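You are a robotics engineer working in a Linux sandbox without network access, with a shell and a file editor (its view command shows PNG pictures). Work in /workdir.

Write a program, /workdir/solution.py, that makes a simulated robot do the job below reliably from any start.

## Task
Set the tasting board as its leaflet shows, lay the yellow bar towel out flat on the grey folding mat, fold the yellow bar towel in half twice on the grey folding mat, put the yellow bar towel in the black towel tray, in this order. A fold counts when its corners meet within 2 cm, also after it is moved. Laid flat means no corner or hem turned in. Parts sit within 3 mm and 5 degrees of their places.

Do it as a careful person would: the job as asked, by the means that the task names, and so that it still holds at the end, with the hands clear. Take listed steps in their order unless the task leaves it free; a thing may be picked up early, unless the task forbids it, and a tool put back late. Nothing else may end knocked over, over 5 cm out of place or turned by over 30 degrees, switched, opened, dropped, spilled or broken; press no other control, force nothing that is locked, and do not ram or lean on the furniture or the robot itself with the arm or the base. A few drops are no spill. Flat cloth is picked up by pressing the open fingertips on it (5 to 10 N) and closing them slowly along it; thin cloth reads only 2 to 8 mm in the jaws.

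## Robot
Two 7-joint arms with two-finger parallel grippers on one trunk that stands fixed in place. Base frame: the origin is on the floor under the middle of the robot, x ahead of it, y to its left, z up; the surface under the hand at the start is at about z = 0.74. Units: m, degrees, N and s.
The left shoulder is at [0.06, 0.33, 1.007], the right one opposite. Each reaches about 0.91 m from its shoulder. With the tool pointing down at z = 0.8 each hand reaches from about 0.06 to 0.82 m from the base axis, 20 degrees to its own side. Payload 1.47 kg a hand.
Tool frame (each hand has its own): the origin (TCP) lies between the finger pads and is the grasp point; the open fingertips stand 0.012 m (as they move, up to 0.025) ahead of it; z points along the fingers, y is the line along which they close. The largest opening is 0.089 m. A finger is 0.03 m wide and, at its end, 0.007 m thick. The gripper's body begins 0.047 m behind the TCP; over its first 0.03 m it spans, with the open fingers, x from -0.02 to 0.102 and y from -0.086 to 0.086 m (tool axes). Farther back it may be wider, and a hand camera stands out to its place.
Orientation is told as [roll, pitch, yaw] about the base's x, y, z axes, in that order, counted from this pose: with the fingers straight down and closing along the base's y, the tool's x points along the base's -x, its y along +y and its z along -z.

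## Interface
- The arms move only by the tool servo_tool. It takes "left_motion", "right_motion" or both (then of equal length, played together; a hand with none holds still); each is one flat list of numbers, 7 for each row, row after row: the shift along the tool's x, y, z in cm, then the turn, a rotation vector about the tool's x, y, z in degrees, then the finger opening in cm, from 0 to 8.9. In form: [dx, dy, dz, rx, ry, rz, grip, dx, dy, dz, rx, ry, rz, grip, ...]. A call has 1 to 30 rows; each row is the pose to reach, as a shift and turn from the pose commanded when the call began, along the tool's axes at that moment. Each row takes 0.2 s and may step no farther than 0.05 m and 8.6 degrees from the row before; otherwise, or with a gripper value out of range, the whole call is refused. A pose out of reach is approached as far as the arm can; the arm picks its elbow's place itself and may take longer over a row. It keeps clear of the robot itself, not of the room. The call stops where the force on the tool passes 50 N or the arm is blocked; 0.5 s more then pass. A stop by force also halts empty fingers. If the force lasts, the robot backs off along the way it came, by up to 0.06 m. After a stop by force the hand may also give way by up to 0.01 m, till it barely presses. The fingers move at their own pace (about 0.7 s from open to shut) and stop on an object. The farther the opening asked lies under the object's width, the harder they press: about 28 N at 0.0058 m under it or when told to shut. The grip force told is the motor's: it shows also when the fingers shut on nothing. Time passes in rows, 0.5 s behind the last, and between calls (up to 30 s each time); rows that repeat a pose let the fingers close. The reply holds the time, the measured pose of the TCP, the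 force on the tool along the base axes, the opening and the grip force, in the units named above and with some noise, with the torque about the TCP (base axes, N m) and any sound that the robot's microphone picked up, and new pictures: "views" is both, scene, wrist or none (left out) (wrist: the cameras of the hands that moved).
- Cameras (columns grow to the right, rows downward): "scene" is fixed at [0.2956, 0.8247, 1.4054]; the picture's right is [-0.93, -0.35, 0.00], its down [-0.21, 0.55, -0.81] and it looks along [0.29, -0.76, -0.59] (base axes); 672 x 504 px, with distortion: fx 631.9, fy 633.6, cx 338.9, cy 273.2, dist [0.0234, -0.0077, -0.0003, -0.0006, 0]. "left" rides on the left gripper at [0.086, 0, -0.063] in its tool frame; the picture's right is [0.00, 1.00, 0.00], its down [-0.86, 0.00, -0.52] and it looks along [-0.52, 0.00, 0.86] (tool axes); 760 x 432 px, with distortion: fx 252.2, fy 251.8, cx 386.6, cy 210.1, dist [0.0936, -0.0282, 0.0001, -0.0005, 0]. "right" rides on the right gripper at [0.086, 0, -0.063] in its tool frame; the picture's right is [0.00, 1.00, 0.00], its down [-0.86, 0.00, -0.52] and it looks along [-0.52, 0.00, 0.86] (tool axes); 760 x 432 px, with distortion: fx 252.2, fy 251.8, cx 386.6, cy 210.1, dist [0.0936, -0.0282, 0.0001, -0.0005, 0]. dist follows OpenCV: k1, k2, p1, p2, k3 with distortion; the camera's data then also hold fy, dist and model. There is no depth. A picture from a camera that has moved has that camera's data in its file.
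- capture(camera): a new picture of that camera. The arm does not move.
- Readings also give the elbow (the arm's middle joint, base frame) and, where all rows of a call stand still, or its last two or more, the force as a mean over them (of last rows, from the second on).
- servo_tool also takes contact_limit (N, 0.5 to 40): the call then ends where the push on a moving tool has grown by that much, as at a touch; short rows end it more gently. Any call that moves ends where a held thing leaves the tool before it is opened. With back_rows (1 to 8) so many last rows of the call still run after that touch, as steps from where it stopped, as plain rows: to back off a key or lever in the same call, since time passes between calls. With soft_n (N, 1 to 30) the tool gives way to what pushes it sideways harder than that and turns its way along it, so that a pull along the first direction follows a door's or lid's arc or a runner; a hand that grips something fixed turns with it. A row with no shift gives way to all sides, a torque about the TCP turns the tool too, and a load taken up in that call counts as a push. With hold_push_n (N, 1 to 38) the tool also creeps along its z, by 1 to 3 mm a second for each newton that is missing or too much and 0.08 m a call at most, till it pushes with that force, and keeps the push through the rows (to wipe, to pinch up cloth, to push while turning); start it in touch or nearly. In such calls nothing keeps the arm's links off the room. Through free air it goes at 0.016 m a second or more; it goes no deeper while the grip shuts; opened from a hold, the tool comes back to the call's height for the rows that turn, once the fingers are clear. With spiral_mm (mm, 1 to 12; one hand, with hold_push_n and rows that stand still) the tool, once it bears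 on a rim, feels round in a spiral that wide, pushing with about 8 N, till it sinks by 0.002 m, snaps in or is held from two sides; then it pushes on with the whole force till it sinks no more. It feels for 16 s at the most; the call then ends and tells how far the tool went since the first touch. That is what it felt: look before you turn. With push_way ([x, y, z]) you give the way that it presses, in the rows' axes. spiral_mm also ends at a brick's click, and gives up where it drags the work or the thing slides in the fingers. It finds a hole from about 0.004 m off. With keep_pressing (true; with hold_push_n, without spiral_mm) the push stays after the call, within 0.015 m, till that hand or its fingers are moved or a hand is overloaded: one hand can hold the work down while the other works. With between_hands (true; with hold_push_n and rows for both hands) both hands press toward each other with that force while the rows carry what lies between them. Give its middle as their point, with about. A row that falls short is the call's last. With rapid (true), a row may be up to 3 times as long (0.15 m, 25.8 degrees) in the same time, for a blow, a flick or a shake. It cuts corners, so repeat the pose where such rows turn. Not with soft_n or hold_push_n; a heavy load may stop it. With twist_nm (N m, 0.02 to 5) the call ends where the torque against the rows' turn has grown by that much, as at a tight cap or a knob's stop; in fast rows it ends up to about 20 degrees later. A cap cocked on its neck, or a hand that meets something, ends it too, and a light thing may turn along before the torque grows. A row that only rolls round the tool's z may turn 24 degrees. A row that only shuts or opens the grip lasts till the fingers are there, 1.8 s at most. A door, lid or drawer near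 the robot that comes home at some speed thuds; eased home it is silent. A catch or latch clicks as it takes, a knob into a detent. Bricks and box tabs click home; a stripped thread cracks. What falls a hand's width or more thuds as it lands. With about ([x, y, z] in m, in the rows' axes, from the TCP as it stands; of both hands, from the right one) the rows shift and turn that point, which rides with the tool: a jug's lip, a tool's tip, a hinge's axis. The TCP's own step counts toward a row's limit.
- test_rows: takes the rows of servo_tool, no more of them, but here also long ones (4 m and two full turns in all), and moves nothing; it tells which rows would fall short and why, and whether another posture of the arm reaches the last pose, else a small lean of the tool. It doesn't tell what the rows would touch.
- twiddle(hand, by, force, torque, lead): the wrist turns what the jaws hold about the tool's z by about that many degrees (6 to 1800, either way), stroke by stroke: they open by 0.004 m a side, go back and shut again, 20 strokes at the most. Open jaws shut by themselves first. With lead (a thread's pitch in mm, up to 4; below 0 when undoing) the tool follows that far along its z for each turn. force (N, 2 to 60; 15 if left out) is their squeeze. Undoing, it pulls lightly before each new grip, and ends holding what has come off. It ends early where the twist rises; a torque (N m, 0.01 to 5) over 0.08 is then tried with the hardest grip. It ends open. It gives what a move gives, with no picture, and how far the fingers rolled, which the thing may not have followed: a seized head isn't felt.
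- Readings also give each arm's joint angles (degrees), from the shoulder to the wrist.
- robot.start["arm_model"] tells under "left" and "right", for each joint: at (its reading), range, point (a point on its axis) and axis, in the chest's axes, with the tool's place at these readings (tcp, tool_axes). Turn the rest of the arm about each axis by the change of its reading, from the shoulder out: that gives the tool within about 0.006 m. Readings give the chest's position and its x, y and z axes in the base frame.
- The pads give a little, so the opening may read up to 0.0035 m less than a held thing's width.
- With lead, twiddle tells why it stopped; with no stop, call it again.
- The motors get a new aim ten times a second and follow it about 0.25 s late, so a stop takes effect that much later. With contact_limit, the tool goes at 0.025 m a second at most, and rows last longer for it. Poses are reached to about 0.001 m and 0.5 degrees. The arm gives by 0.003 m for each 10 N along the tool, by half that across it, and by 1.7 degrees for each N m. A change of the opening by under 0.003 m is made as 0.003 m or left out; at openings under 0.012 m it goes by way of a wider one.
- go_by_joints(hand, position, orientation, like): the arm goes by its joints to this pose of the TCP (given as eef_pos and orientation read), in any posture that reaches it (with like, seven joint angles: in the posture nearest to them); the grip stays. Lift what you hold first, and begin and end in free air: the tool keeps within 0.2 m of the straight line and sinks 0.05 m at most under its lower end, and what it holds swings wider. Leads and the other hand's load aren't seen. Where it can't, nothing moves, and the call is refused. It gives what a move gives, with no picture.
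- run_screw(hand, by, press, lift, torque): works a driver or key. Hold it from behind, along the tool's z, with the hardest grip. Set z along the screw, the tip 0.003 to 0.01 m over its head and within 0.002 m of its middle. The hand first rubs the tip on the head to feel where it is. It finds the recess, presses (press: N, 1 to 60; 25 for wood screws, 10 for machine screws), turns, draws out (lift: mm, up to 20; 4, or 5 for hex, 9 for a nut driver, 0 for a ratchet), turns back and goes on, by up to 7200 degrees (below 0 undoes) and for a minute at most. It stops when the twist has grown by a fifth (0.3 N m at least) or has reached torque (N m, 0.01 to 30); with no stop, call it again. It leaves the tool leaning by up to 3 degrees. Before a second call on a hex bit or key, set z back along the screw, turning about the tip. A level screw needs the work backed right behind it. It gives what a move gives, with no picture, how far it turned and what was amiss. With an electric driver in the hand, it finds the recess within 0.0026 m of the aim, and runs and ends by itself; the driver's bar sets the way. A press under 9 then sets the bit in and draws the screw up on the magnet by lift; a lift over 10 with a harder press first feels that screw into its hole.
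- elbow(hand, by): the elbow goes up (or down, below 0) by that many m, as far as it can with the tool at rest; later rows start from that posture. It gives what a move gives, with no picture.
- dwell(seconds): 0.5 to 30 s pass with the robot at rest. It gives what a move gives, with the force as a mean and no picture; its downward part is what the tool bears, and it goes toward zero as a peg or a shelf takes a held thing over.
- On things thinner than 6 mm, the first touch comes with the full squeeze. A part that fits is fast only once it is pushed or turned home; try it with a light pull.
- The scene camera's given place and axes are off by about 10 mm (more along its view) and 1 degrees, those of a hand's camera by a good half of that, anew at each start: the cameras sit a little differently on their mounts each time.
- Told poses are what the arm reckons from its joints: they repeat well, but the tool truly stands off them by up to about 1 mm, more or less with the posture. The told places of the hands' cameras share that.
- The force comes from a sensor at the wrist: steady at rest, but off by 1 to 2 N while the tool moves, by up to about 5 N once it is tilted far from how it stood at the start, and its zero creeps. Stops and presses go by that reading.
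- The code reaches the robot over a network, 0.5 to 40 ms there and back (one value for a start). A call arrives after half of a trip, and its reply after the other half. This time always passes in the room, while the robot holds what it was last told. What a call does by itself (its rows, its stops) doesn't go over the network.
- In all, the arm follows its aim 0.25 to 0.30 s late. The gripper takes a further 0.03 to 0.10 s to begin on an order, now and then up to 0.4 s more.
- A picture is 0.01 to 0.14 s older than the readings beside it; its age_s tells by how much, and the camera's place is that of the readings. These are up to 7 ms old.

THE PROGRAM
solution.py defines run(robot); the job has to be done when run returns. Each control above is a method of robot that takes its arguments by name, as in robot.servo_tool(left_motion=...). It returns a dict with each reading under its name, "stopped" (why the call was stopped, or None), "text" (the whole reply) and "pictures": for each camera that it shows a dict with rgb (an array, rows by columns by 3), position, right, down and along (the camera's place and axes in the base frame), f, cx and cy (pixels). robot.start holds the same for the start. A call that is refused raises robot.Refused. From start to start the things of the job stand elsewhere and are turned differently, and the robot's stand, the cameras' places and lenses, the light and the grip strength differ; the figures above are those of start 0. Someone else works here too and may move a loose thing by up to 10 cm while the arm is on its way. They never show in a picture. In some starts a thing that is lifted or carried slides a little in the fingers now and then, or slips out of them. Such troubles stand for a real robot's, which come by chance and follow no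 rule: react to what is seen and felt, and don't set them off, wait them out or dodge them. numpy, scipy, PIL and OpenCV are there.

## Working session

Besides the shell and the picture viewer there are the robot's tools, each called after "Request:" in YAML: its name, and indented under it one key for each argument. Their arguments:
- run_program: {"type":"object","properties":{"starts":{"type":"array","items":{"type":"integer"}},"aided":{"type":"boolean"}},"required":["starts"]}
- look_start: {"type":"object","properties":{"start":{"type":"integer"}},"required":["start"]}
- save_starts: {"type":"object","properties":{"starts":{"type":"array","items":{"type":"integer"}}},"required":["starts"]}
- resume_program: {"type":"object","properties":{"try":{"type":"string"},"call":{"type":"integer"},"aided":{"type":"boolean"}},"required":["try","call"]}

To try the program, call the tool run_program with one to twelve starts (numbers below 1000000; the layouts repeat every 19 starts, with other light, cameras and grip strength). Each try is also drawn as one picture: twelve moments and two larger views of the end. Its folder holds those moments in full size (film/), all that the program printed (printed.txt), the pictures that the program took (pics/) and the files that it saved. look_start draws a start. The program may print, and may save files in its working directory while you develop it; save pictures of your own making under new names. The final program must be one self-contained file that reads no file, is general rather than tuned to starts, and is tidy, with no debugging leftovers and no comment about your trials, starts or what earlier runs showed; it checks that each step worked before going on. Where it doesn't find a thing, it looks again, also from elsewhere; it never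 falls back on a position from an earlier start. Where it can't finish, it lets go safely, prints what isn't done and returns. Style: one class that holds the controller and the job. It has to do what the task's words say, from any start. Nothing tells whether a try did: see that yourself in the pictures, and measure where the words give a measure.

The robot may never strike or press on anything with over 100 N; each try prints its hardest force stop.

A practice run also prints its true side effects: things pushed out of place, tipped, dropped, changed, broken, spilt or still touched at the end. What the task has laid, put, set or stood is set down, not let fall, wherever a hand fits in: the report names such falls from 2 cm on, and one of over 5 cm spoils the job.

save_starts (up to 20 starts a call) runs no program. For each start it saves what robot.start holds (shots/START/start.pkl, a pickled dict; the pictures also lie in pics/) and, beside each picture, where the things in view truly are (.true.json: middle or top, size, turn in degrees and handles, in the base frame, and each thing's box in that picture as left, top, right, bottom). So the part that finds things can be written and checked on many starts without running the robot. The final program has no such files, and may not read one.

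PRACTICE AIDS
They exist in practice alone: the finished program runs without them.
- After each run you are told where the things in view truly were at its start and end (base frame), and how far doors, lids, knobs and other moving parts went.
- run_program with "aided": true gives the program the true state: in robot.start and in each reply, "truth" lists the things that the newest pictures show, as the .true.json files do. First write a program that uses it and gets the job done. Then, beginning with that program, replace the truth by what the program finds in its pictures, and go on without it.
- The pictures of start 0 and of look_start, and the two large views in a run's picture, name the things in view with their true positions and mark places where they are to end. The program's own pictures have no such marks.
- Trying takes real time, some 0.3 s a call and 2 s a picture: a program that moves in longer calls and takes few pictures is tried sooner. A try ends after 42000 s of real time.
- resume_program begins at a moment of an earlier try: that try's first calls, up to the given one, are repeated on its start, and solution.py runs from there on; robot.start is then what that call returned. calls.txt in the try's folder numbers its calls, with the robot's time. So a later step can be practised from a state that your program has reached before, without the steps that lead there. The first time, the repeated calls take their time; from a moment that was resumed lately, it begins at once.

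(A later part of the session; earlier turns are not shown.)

View /workdir/tmp/a.png

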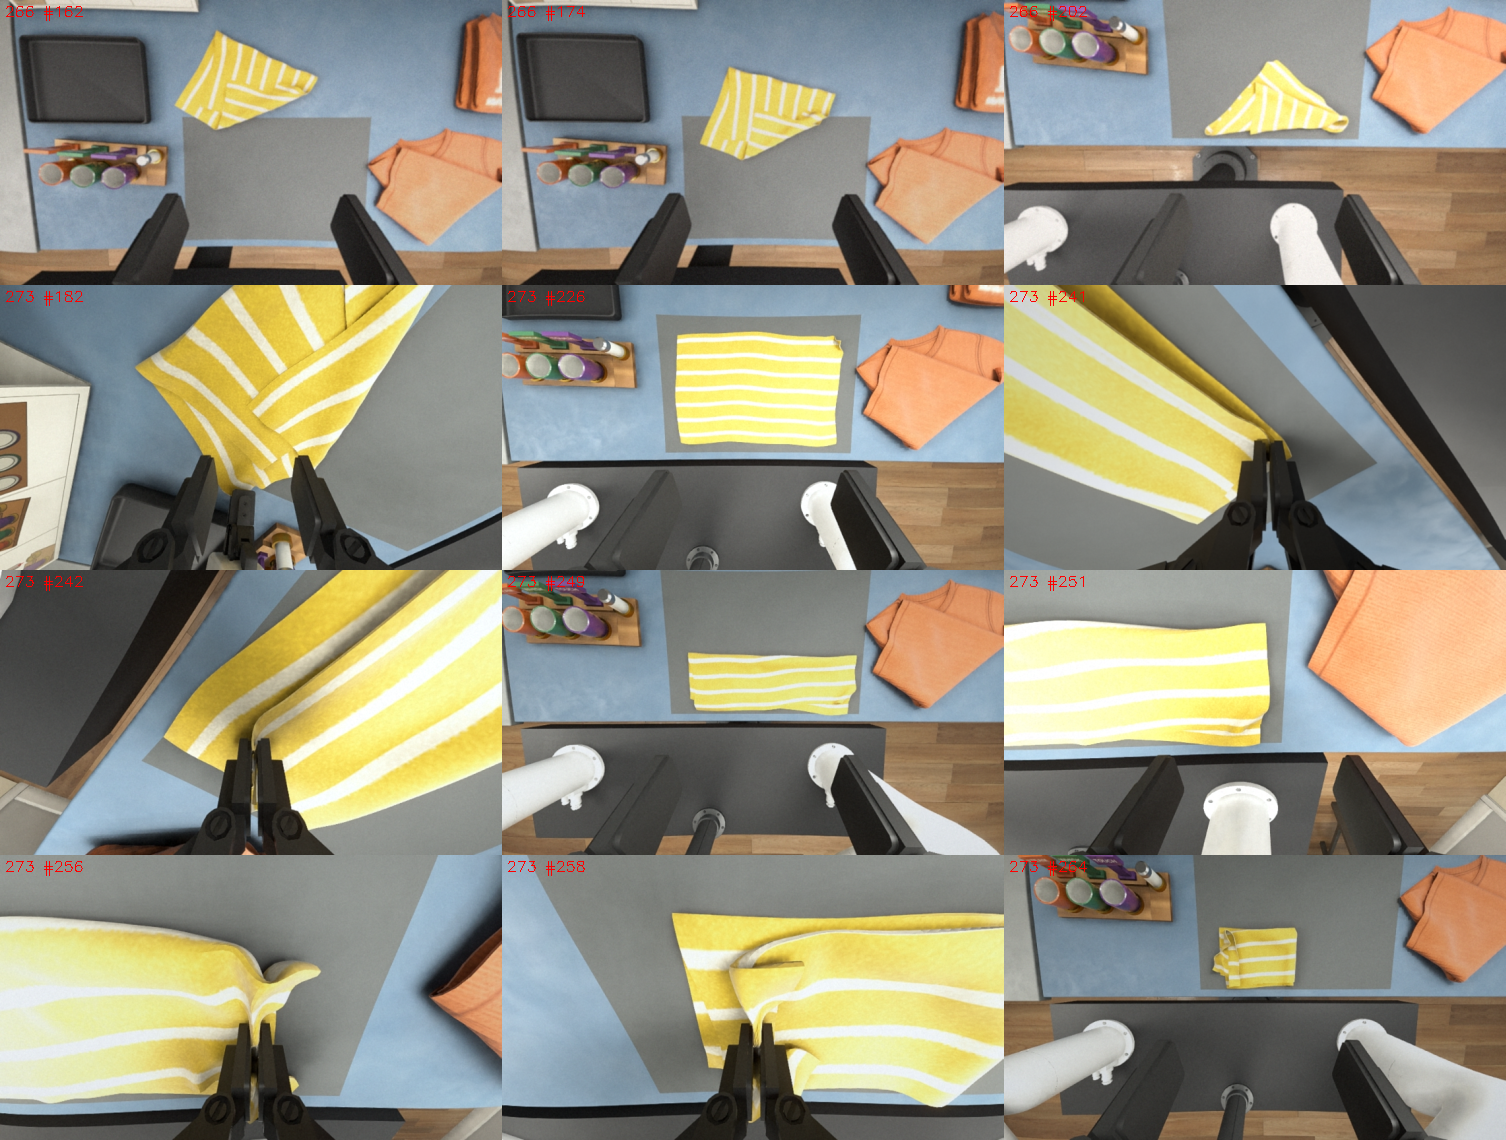

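```bash
cd /workdir; wc -l src/*.py; cat src/00_head* src/10_things* src/20_arms*
```

```text
  100 src/00_head.py
  114 src/10_things.py
  125 src/20_arms.py
  250 src/30_see.py
  327 src/40_board.py
  122 src/50_cloth.py
  299 src/60_towel.py
   11 src/90_run.py
 1348 total
"""Set the tasting board, then lay out, fold and stow the bar towel."""
import itertools

import cv2
import numpy as np
from numpy.linalg import norm
from scipy import ndimage
from scipy.spatial.transform import Rotation

LEFT, RIGHT = 'left', 'right'
HANDS = (LEFT, RIGHT)
SIDE = {LEFT: 1, RIGHT: -1}
SHOULDER = {hand: np.array([0.06, 0.33 * SIDE[hand]]) for hand in HANDS}
TABLE = 0.74
OPEN = 0.089
REACH = 0.705   # How far from its shoulder a hand works on the table.
PLAY = 0.017    # How much wider than a part the fingers open to pass it.


def vec(*values):
    return np.array(values, float)


def unit(heading):
    return vec(np.cos(np.radians(heading)), np.sin(np.radians(heading)))


def heading(v):
    return float(np.degrees(np.arctan2(v[1], v[0])))


def wrap(angle, period=360):
    return (angle + period / 2) % period - period / 2


def ramp(x, zero, one):
    return np.clip((x - zero) / (one - zero), 0, 1)


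def frame(xy, yaw=0.0, z=TABLE):
    """4 x 4 pose of an upright thing."""
    pose = np.eye(4)
    pose[:3, :3] = Rotation.from_euler('z', yaw, degrees=True).as_matrix()
    pose[:3, 3] = xy[0], xy[1], z
    return pose


def carry(pose, points):
    return np.asarray(points) @ pose[:3, :3].T + pose[:3, 3]


def circle(radius, z, x=0.0, y=0.0):
    turn = np.linspace(0, 2 * np.pi, 33)
    return np.stack([x + radius * np.cos(turn), y + radius * np.sin(turn), np.full(33, z)], 1)


def rectangle(half_x, half_y, z, x=0.0, y=0.0):
    return np.array([(x + i * half_x, y + j * half_y, z)
                     for i, j in ((1, 1), (-1, 1), (-1, -1), (1, -1), (1, 1))])


def block(half_x, half_y, foot, top, x=0.0, y=0.0):
    return np.vstack([rectangle(half_x, half_y, z, x, y)[:4] for z in (foot, top)])


def lathe(*profile, every=1):
    return np.vstack([circle(radius, z)[:-1:every] for radius, z in profile])


def aim(xy, z, yaw, lean=(0, 0)):
    """A hand's pose: place, turn about the vertical, and the way (degrees) that the fingers lean."""
    return vec(xy[0], xy[1], z, yaw, *lean)


def matrix(pose):
    turn = Rotation.from_rotvec([pose[5], -pose[4], 0], degrees=True) * Rotation.from_euler('z', pose[3], degrees=True)
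    tool = np.eye(4)
    tool[:3, :3], tool[:3, 3] = turn.as_matrix() * (-1, 1, -1), pose[:3]
    return tool


def unmatrix(tool, near):
    """The hand's pose for a 4 x 4 tool pose, with the yaw nearest to the given one."""
    lean = unit(heading(tool[:2, 2])) * np.degrees(np.arccos(np.clip(-tool[2, 2], -1, 1)))
    upright = Rotation.from_rotvec([-lean[1], lean[0], 0], degrees=True).apply(-tool[:3, 0])
    return aim(tool[:2, 3], tool[2, 3], near + wrap(heading(upright) - near), lean)


REST = {hand: aim((0.3, 0.45 * SIDE[hand]), 1.05, 200 * SIDE[hand]) for hand in HANDS}


def easy_yaw(hand, xy):
    """The middle of the wrist's range over this place; it turns 170 degrees to either side."""
    return heading(vec(*xy[:2]) - SHOULDER[hand]) + 180 * SIDE[hand]


def tip_length(width):
    return float(np.interp(width, *FINGERTIP))


def spots(colour, weight, points):
    """A clue to a thing: this colour is seen at these points of it (or not, with a weight below 0)."""
    return colour, weight, np.array(list(points), float)


def grid(xs, ys, *zs):
    return itertools.product(xs, ys, zs)


def border(half_x, half_y, z):
    """Points along the sides of a rectangle."""
    shares = np.linspace(-0.9, 0.9, 15)
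    return [*grid((-half_x, half_x), shares * half_y, z), *grid(shares * half_x, (-half_y, half_y), z)]


# How far the fingertips stand ahead of the tool's origin, by opening.
FINGERTIP = (0, 0.02, 0.03, 0.04, 0.05, 0.07, OPEN), (0.0245, 0.0255, 0.0254, 0.0246, 0.0233, 0.019, 0.0125)
# Hue, its spread, and the least saturation.
HUES = {'orange': (14, 8, 0.38), 'green': (140, 26, 0.25), 'purple': (277, 24, 0.25), 'wood': (38, 16, 0.2)}
PARTS_AREA = (0.12, 0.84), (-0.30, 0.64)

MAT = {
    'solids': [], 'lines': [rectangle(0.17, 0.245, 0)], 'step': 0.01, 'turns': range(-45, 46, 3),
    'area': ((0.1, 0.8), (-0.65, 0.35)), 'cell': 0.005,
    'clues': [spots('blue', -1, border(0.162, 0.237, 0)), spots('blue', 1, border(0.178, 0.253, 0))]}
TRAY = {
    'solids': [], 'lines': [rectangle(0.1, 0.135, 0.025)], 'step': 0.01, 'turns': range(-90, 90, 4),
    'area': ((0.3, 1.0), (-0.1, 0.7)), 'cell': 0.005,
    'clues': [spots('dark', 0.5, border(0.088, 0.123, 0.012)), spots('blue', -1, border(0.092, 0.127, 0.02)),
              spots('blue', 0.7, border(0.112, 0.147, 0.012))]}

# The board's x runs toward the shaker's end and its y toward the signs' slots.
COLUMNS = {'orange': -0.0885, 'green': -0.0225, 'purple': 0.0435}
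CUP_ROW, SIGN_ROW, SHAKER_SEAT = -0.0188, 0.0362, (0.1055, 0.0273)
BOARD = {
    'solids': [], 'step': 0.005, 'turns': range(0, 180, 5), 'area': PARTS_AREA, 'cell': 0.0025,
    'lines': [line for x in COLUMNS.values() for line in (
        circle(0.022, 0.019, x, CUP_ROW), circle(0.0256, 0.019, x, CUP_ROW),
        rectangle(0.0187, 0.0089, 0.019, x, SIGN_ROW))]
    + [circle(0.0143, 0.024, *SHAKER_SEAT), circle(0.0183, 0.024, *SHAKER_SEAT),
       rectangle(0.105, 0.016, 0.019, -0.0225, 0.0365),
       np.c_[[-0.1275, -0.1275, 0.1275, 0.1275], [0.02, -0.0525, -0.0525, 0.0525], [0.011] * 4]],
    'clues': [spots('wood', 1, grid(np.arange(-0.12, 0.121, 0.01), np.arange(-0.045, 0.046, 0.01), 0.015)),
              spots('wood', -0.7, grid(np.arange(-0.12, 0.121, 0.01), (-0.065, 0.065), 0.015)),
              spots('wood', -0.3, grid((-0.14, 0.14), np.arange(-0.045, 0.046, 0.01), 0.015))]}
# A part's origin is the middle of its foot. hold: how high on it the fingertips come.
# floor: the height of its seat over the table; rim: the seat's depth.
# clues find it standing, body in any pose. waists: heights at which it is taken
# when it lies, with its width there; depth: how far the fingertips then pass its axis.
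SIGN = {
    'solids': [block(0.0178, 0.0079, 0, 0.016), block(0.0118, 0.0038, 0.016, 0.054),
               block(0.0248, 0.0039, 0.054, 0.08)],
    'lines': [rectangle(0.0248, 0.0039, 0.08), rectangle(0.0178, 0.0079, 0.016)],
    'step': 0.0025, 'turns': range(0, 180, 10), 'area': PARTS_AREA, 'cell': 0.0025,
    'height': 0.08, 'width': 0.008, 'hold': 0.057, 'floor': 0.009, 'rim': 0.01,
    'waists': [(0.067, 0.0496), (0.035, 0.0236), (0.008, 0.0356)], 'depth': 0.007,
    'clues': [spots('own', 0.35, grid(np.arange(-0.02, 0.021, 0.005), [0], 0.076)),
              spots('own', 0.35, grid(np.arange(-0.02, 0.021, 0.005), [0], 0.058)),
              spots('own', 0.3, grid((-0.008, 0, 0.008), [0], 0.034)),
              spots('own', -0.3, grid((-0.023, 0.023), [0], 0.034)),
              spots('own', -0.3, grid((-0.01, 0, 0.01), (-0.014, 0.014), 0.058))],
    'body': [spots('own', 0.4, grid((-0.021, -0.007, 0.007, 0.021), [0], 0.058, 0.076)),
             spots('own', 0.25, grid((-0.008, 0.008), [0], 0.022, 0.034, 0.046)),
             spots('own', 0.35, block(0.014, 0.004, 0.004, 0.012)),
             spots('own', -0.3, grid((-0.02, 0.02), [0], 0.025, 0.035, 0.045)),
             spots('own', -0.15, grid((-0.012, 0.012), [0], -0.007, 0.086)),
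             spots('own', -0.15, grid((-0.03, 0.03), [0], 0.008, 0.067)),
             spots('own', -0.2, grid((-0.008, 0.008), (-0.014, 0.014), 0.03, 0.07))]}
CUP = {
    'solids': [lathe((0.0197, 0), (0.0222, 0.012), (0.024, 0.03), (0.026, 0.052))],
    'lines': [circle(0.0231, 0.052)], 'step': 0.003, 'turns': [0], 'area': PARTS_AREA, 'cell': 0.0025,
    'height': 0.052, 'width': 0.052, 'hold': 0.037, 'floor': 0.012, 'rim': 0.007,
    'waists': [(0.032, 0.05), (0.015, 0.047)], 'depth': 0.016,
    'clues': [spots('own', 0.7, circle(0.0245, 0.052)), spots('own', 0.3, circle(0.021, 0.025)),
              spots('white', 0.3, circle(0.016, 0.052)), spots('own', -0.6, circle(0.012, 0.052))],
    'body': [spots('own', 0.9, lathe((0.017, 0.003), (0.021, 0.018), (0.022, 0.034), (0.0245, 0.049), every=4)),
             spots('own', -0.6, lathe((0.012, -0.006), (0.026, 0), (0.03, 0.025), (0.031, 0.054), every=4)),
             spots('white', 0.15, lathe((0.013, 0.05), every=4)), spots('own', -0.15, lathe((0.013, 0.056), every=4))]}
SHAKER = {
    'solids': [lathe((0.0127, 0), (0.0132, 0.054), (0.0102, 0.058))],
    'lines': [circle(0.0102, 0.058)], 'step': 0.003, 'turns': [0], 'area': PARTS_AREA, 'cell': 0.0025,
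    'height': 0.058, 'width': 0.026, 'hold': 0.034, 'floor': 0.012, 'rim': 0.012,
    'waists': [(0.034, 0.026), (0.015, 0.026)], 'depth': 0.012,
    'clues': [spots('white', 0.3, circle(0.005, 0.058)), spots('white', 0.3, circle(0.005, 0.02)),
              spots('edge', 0.6, circle(0.0105, 0.058)), spots('edge', -0.4, circle(0.003, 0.058)),
              spots('white', -0.2, circle(0.022, 0.058))],
    'body': [spots('pale', 1, lathe((0.009, 0.004), (0.009, 0.022), (0.009, 0.04), every=4)),
             spots('pale', -0.8, lathe((0.009, -0.006), (0.02, 0.004), (0.02, 0.022), (0.02, 0.04), every=4)),
             spots('pale', -0.2, lathe((0.011, 0.051), every=4)),
             spots('edge', 0.3, lathe((0.011, 0.051), (0.009, 0.058), every=4))]}
# The leaflet's order of work: name -> shape, colour and place on the board.
PARTS = {**{f'{colour} sign': (SIGN, colour, (x, SIGN_ROW)) for colour, x in COLUMNS.items()},
         **{f'{colour} cup': (CUP, colour, (x, CUP_ROW)) for colour, x in COLUMNS.items()},
         'shaker': (SHAKER, 'white', SHAKER_SEAT)}



# The towel's stripes run along its long side.
LENGTH, BREADTH, PITCH = 0.41, 0.27, 0.0394
TOWEL_AREA, CELL = ((0.1, 1.0), (-0.7, 0.6)), 0.002
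# What lies around a corner of the towel: a map, its mean that counts as wrong and as right, and the lines
# whose greatest mean counts: from, to, and how far across the stripes, all from the end of the outermost stripe.
CORNER = [('stripe', 0.4, 0.9, 0.004, 0.03, [0]),
          ('stripe', 0.2, 0.7, 0.03, 0.06, [-0.003, 0.003]),
          ('stripe', 0.3, 0.8, 0.007, 0.045, [PITCH - 0.002, PITCH + 0.002]),
          ('stripe', -0.8, 0.6, 0.01, 0.03, 2 * PITCH + vec(-0.005, 0, 0.005)),
          ('stripe', 0.5, 0.1, 0, 0.05, PITCH / 2 + vec(-0.004, 0.004)),
          ('stripe', 0.6, 0.15, 0.002, 0.04, [-0.011]),
          ('stripe', 0.6, 0.1, -0.009, -0.003, [0]),
          ('stripe', 0.6, 0.2, -0.02, -0.008, [PITCH]),
          ('stripe', 0.8, 0.45, 0.005, 0.05, np.arange(-0.052, -0.025, 0.004)),
          ('cloth', 0.4, 0.8, 0.004, 0.05, [-0.009]),
          ('cloth', -0.5, 0.8, 0.055, 0.085, [0]),
          ('cloth', 0.6, 0.9, 0.01, 0.07, [0.06])]
class Job:
    """The arms' controller, the eyes and the steps of the job. A step that fails raises RuntimeError."""

    def __init__(self, robot):
        self.robot = robot
        self.reading = robot.start
        self.grip = {hand: self.width(hand) for hand in HANDS}
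        self.told = {hand: unmatrix(self.tool(hand), self.wrist_yaw(hand)) for hand in HANDS}
        self.mount = {hand: np.zeros(6) for hand in HANDS}
        self.dice = np.random.default_rng(0)
        self.board = self.mat = self.tray = None
        self.parts = {}
        self.held = None

    # ------------------------------------------------------------------ arms

    def tool(self, hand):
        tool = np.eye(4)
        turn = Rotation.from_euler('xyz', self.reading[hand + '_orientation'], degrees=True)
        tool[:3, :3], tool[:3, 3] = turn.as_matrix() * (-1, 1, -1), self.reading[hand + '_eef_pos']
        return tool

    def wrist_yaw(self, hand):
        """Roughly the hand's yaw, counted through whole turns as the last joint stands."""
        return easy_yaw(hand, self.reading[hand + '_eef_pos']) + SIDE[hand] * self.reading[hand + '_joint angles'][6]

    def pose(self, hand):
        return unmatrix(self.tool(hand), self.told[hand][3])

    def shifted(self, hand, xy=(0, 0), up=0.0):
        return self.told[hand] + (*xy, up, 0, 0, 0)

    def width(self, hand):
        return self.reading[hand + '_width']

    @staticmethod
    def rows(origin, steps):
        """The controller's rows for (pose, opening) steps."""
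        rows = []
        for pose, width in steps:
            step = np.linalg.inv(matrix(origin)) @ matrix(pose)
            turn = Rotation.from_matrix(step[:3, :3]).as_rotvec(degrees=True)
            rows += [*step[:3, 3] * 100, *turn, np.clip(width * 100, 0, 8.9)]
        return [float(number) for number in rows]

    def play(self, steps, **options):
        """Run each hand's steps, all hands together. Returns whether they ran to their end."""
        for first in range(0, min(map(len, steps.values())), 30):
            batch = {hand: steps[hand][first:first + 30] for hand in steps}
            motions = {hand + '_motion': self.rows(self.told[hand], batch[hand]) for hand in steps}
            self.reading = self.robot.servo_tool(**motions, **options)
            ended = self.reading['stopped'] or 'out of reach' in self.reading['text']
            for hand in steps:
                goal, self.grip[hand] = batch[hand][-1]
                self.told[hand][3] = min((pose for pose, _ in batch[hand][::-1]),
                                         key=lambda pose: norm(matrix(pose) - self.tool(hand)))[3]
                error = self.pose(hand) - goal
                self.told[hand] = goal + error * (1 if ended or options or norm(error[:3]) > 0.003 else 0.3)
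            if ended:
                return False
        return True

    def steps(self, ways, pace=0.04, rest=0, ease=True):
        """Even steps from where the hands are through their waypoints, which they pass together."""
        knots = {hand: np.array([self.told[hand], *way]) for hand, way in ways.items()}
        legs = np.diff(list(knots.values()), axis=1)
        cost = np.maximum(norm(legs[..., :3], axis=2) / pace, norm(legs[..., 3:], axis=2) / 7.5).max(0) + 1e-6
        marks = np.r_[0, np.cumsum(cost)]
        speed = np.ones(int(np.ceil(marks[-1])))
        if ease and len(speed) > 1:
            speed = np.r_[0.25, 0.6, speed[2:], 0.75, 0.45, 0.15]
        times = np.r_[np.cumsum(speed) / speed.sum(), np.ones(rest)] * marks[-1]
        return {hand: [(pose, self.grip[hand]) for pose in np.stack([np.interp(times, marks, k) for k in way.T], 1)]
                for hand, way in knots.items()}

    def move(self, ways, pace=0.04, rest=0, grip=None):
        if grip is not None:
            self.grip.update(dict.fromkeys(ways, grip))
        return self.play(self.steps(ways, pace, rest))

    def go(self, hand, *way, **options):
        return self.move({hand: way or [self.told[hand]]}, **options)

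    def feel(self, hand, pose, force, pace=0.004):
        """Go toward a pose until something is touched. Returns whether it was."""
        self.play(self.steps({hand: [pose]}, pace, ease=False), contact_limit=force)
        return bool(self.reading['stopped'])

    def reaches(self, hand, *way):
        """Whether the hand can follow this way from where it is."""
        steps = self.steps({hand: way}, ease=False)[hand]
        steps = steps[::-1][::len(steps) // 30 + 1][::-1]
        reply = self.robot.test_rows(**{hand + '_motion': self.rows(self.told[hand], steps)})
        return 'would fall short' not in reply['text']

    def travel(self, goals, clear=0.93, grip=None):
        """Rise to a height that is clear of everything, cross over, and come down on the goals."""
        def high(pose):
            return pose if pose[2] >= clear else aim(pose, clear, pose[3])

        if self.move({hand: [high(self.told[hand]), high(goal), goal] for hand, goal in goals.items()}, rest=1, grip=grip):
            return True
        if self.reading['stopped']:
            return False
        for hand, goal in goals.items():
            if norm(self.pose(hand) - goal) > 8 or norm(self.pose(hand)[:3] - goal[:3]) > 0.02:
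                self.untangle(hand, goal[3])
                self.go(hand, high(goal), goal, rest=1)
        return all(norm(self.pose(hand)[:3] - goal[:3]) < 0.005 for hand, goal in goals.items())

    def untangle(self, hand, yaw):
        """Draw a hand that has fallen short toward its shoulder, and give its arm an easy posture."""
        way = heading(self.told[hand][:2] - SHOULDER[hand])
        xy = SHOULDER[hand] + 0.42 * unit(way)
        near = 0.8 * self.told[hand][:2] + 0.2 * xy
        self.go(hand, aim(near, max(self.told[hand][2], 0.9), self.told[hand][3]), aim(xy, 1.02, self.told[hand][3]))
        yaw = easy_yaw(hand, xy) + np.clip(yaw - easy_yaw(hand, xy), -150, 150)
        if self.pose(hand)[2] > 0.95:
            like = -way * SIDE[hand], -17, 0, 120, 0, 75, (yaw - easy_yaw(hand, xy)) * SIDE[hand]
            try:
                self.reading = self.robot.go_by_joints(hand=hand, position=[*map(float, xy), 1.02],
                                                       orientation=[0, 0, float(wrap(yaw))], like=list(map(float, like)))
            except self.robot.Refused:
                return
            self.told[hand] = unmatrix(self.tool(hand), self.wrist_yaw(hand))
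```

```bash
cd /workdir; cat src/50_cloth*
```

```text
    # ------------------------------------------------------------------ seeing the towel

    def chart(self, view, height=0.003):
        """The towel as a view shows it, seen from above: maps of cloth, stripe and what is shown, and its outline."""
        def blur(image, size):
            return cv2.GaussianBlur(image.astype(np.float32), (0, 0), size / CELL)

        things = self.others() + [({'solids': [block(0.13, 0.055, 0, 0.024)]}, self.board)]
        shown = self.level(view, view['free'] & ~self.shadow(view, things, 0), TOWEL_AREA, height, CELL) > 0.99
        red, green, blue = cv2.split(self.level(view, view['image'], TOWEL_AREA, height, CELL))
        yellow = ramp(blur((green - blue) / (red + green + 20), 0.001), 0.08, 0.24) * (red > 0.9 * green) * shown
        core = ndimage.binary_opening(yellow > 0.9, iterations=2)
        near = blur(core, 0.008)
        light = np.minimum(*(colour * near / (blur(colour * core, 0.008) + 1e-3) for colour in (red, green)))
        stripe = ramp(light, 0.8, 0.96) * (1 - yellow) * (near > 0.03) * shown
        labels, count = ndimage.label(ndimage.binary_closing(yellow + stripe > 0.5, iterations=2))
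        sizes = ndimage.sum(core, labels, range(1, count + 1)) * CELL ** 2
        if not count or sizes.max() < 0.002:
            return None
        cloth = ndimage.binary_fill_holes(labels == sizes.argmax() + 1)
        rim = cloth & ~ndimage.binary_erosion(cloth)
        return {'cloth': cloth, 'stripe': np.float32(stripe * cloth), 'shown': shown, 'area': cloth.sum() * CELL ** 2,
                'rim': self.places(rim), 'middle': self.places(cloth).mean(0),
                'whole': ndimage.binary_erosion(shown, iterations=3)[rim].mean() > 0.97}

    @staticmethod
    def places(mask):
        return np.argwhere(mask) * CELL + np.array(TOWEL_AREA)[:, 0]

    def read(self, chart, layer, points):
        return self.sample(chart[layer], ((points - np.array(TOWEL_AREA)[:, 0]) / CELL)[..., ::-1])

    def corners(self, chart):
        """The towel's own corners that lie open, told from folds by how the stripes end; the surest first.

        Each has its tip, the headings of its long and short hem, and a score.
        """
        def mean(layer, start, end, offsets):
            return np.max([self.read(chart, layer, ends[:, None] + np.linspace((start, v), (end, v), 7) @ axes).mean(1)
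                           for v in offsets], 0)

        stripe = cv2.GaussianBlur(chart['stripe'], (0, 0), 1.5)
        slope = (cv2.Sobel(stripe, -1, 0, 1) + 1j * cv2.Sobel(stripe, -1, 1, 0)) ** 2
        grain = np.degrees(np.angle(-ndimage.gaussian_filter(slope, 4)))[stripe > 0.7] / 2
        longs = np.tile(np.r_[grain, grain + 180], 2)
        shorts = longs + np.repeat((90, -90), len(longs) // 2)
        axes = np.stack([unit(longs).T, unit(shorts).T], 1)
        ends = np.tile(self.places(stripe > 0.7), (4, 1)) - 0.022 * axes[:, 0]
        if not len(ends):
            return []
        scores = np.prod([ramp(mean(layer, *lines), wrong, right) for layer, wrong, right, *lines in CORNER], 0)
        beyond = mean('cloth', -0.016, -0.008, [0, 0.02]), mean('cloth', 0.005, 0.05, [-0.032])
        scores *= 1 - 0.7 * abs(beyond[0] - beyond[1])
        corners = []
        while scores.max() > 0.2:
            i = scores.argmax()
            near = norm(ends - ends[i], axis=1) < 0.03
            tip = ends[near & (scores > 0.8 * scores[i]) & ((axes * axes[i]).sum((1, 2)) > 1.8)].mean(0) - 0.0145 * axes[i, 1]
            on_top = min(beyond[0][i], beyond[1][i]) > 0.5
            corners.append({'tip': tip if on_top else self.tip(chart, tip, (longs[i] + shorts[i]) / 2, 0.025),
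                            'long': longs[i], 'short': shorts[i], 'score': scores[i], 'on top': on_top})
            scores[near] = 0
        return corners

    @staticmethod
    def tip(chart, near, inward, radius):
        """The point of the outline near a place that stands out farthest against a heading."""
        rim = chart['rim'][norm(chart['rim'] - near, axis=1) < radius]
        if not len(rim):
            return near
        depth = rim @ unit(inward)
        return rim[depth < depth.min() + 0.002].mean(0) - 0.002 * unit(inward)

    def quad(self, chart):
        """The tips of the outline's four corners (near left, far left, far right, near right) and how blunt each is."""
        middle, sides, turn = cv2.minAreaRect(chart['rim'].astype(np.float32))
        inwards = wrap(turn, 90) + vec(-45, -135, 135, 45)
        tips = np.array([self.tip(chart, middle, inward, 1) for inward in inwards])
        blunt = [np.ptp(chart['rim'][(chart['rim'] - tip) @ unit(inward) < 0.01] @ unit(inward + 90)) / 2 - 0.01
                 for tip, inward in zip(tips, inwards)]
        return tips, np.array(blunt)

    def misfit(self, chart, breadth, length):
        """How far the outline's sides are from those of a rectangle that lies across the robot's front."""
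        tips, _ = self.quad(chart)
        sides = norm(tips - np.roll(tips, -1, 0), axis=1)
        bulge = (chart['area'] - cv2.contourArea(tips.astype(np.float32))) / length
        return np.r_[sides - (breadth, length, breadth, length), bulge]

    def look_down(self, hand, xy, height=1.1):
        """A view from above of a place, with the other hand out of the way."""
        offset = xy - (0.1, 0) - SHOULDER[hand]
        over = aim(SHOULDER[hand] + offset * min(1, 0.68 / norm(offset)), height, 180 * SIDE[hand], (25, 0))
        self.travel({**REST, hand: over}, grip=OPEN)
        return self.look(hand)

    def see_towel(self, near, height=0.003):
        """Chart the whole towel. It is looked for near a place first, then all over the table."""
        for place in (near, *(self.mat[:2, 3] + shift for shift in ((0.2, 0), (0, 0), (0.15, -0.25), (0.15, 0.3)))):
            for _ in range(3):
                chart = self.chart(self.look_down(RIGHT if place[1] < 0.1 else LEFT, place), height)
                if chart is None:
                    break
                if chart['whole'] or norm(chart['middle'] - place) < 0.03:
                    return chart
                place = chart['middle']
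        raise RuntimeError('cannot find the towel')

    def see_tray(self, views):
        pose = self.find_flat(views, TRAY, 0.3)
        self.tray = self.tray if pose is None else pose
        return pose is not None

    def calibrate_right(self):
        """Fit the right hand's camera to the board and the mat, as the left one has found them."""
        views = []
        for *shift, yaw, lean in ((0.1, 0.06, -90, 0), (0.08, -0.05, -180, 20), (0.12, 0.14, -180, 25), (0.1, -0.08, -270, 0)):
            self.travel({**REST, RIGHT: aim(self.mat[:2, 3] + shift, 1.07, yaw, (lean, 0))}, grip=OPEN)
            views.append(self.look(RIGHT))
        lines = [carry(pose, line) for shape, pose in ((BOARD, self.board), (MAT, self.mat)) for line in shape['lines']]
        self.calibrate(views, {'solids': [], 'step': 0.006, 'lines': lines}, np.eye(4), np.zeros(6))
```

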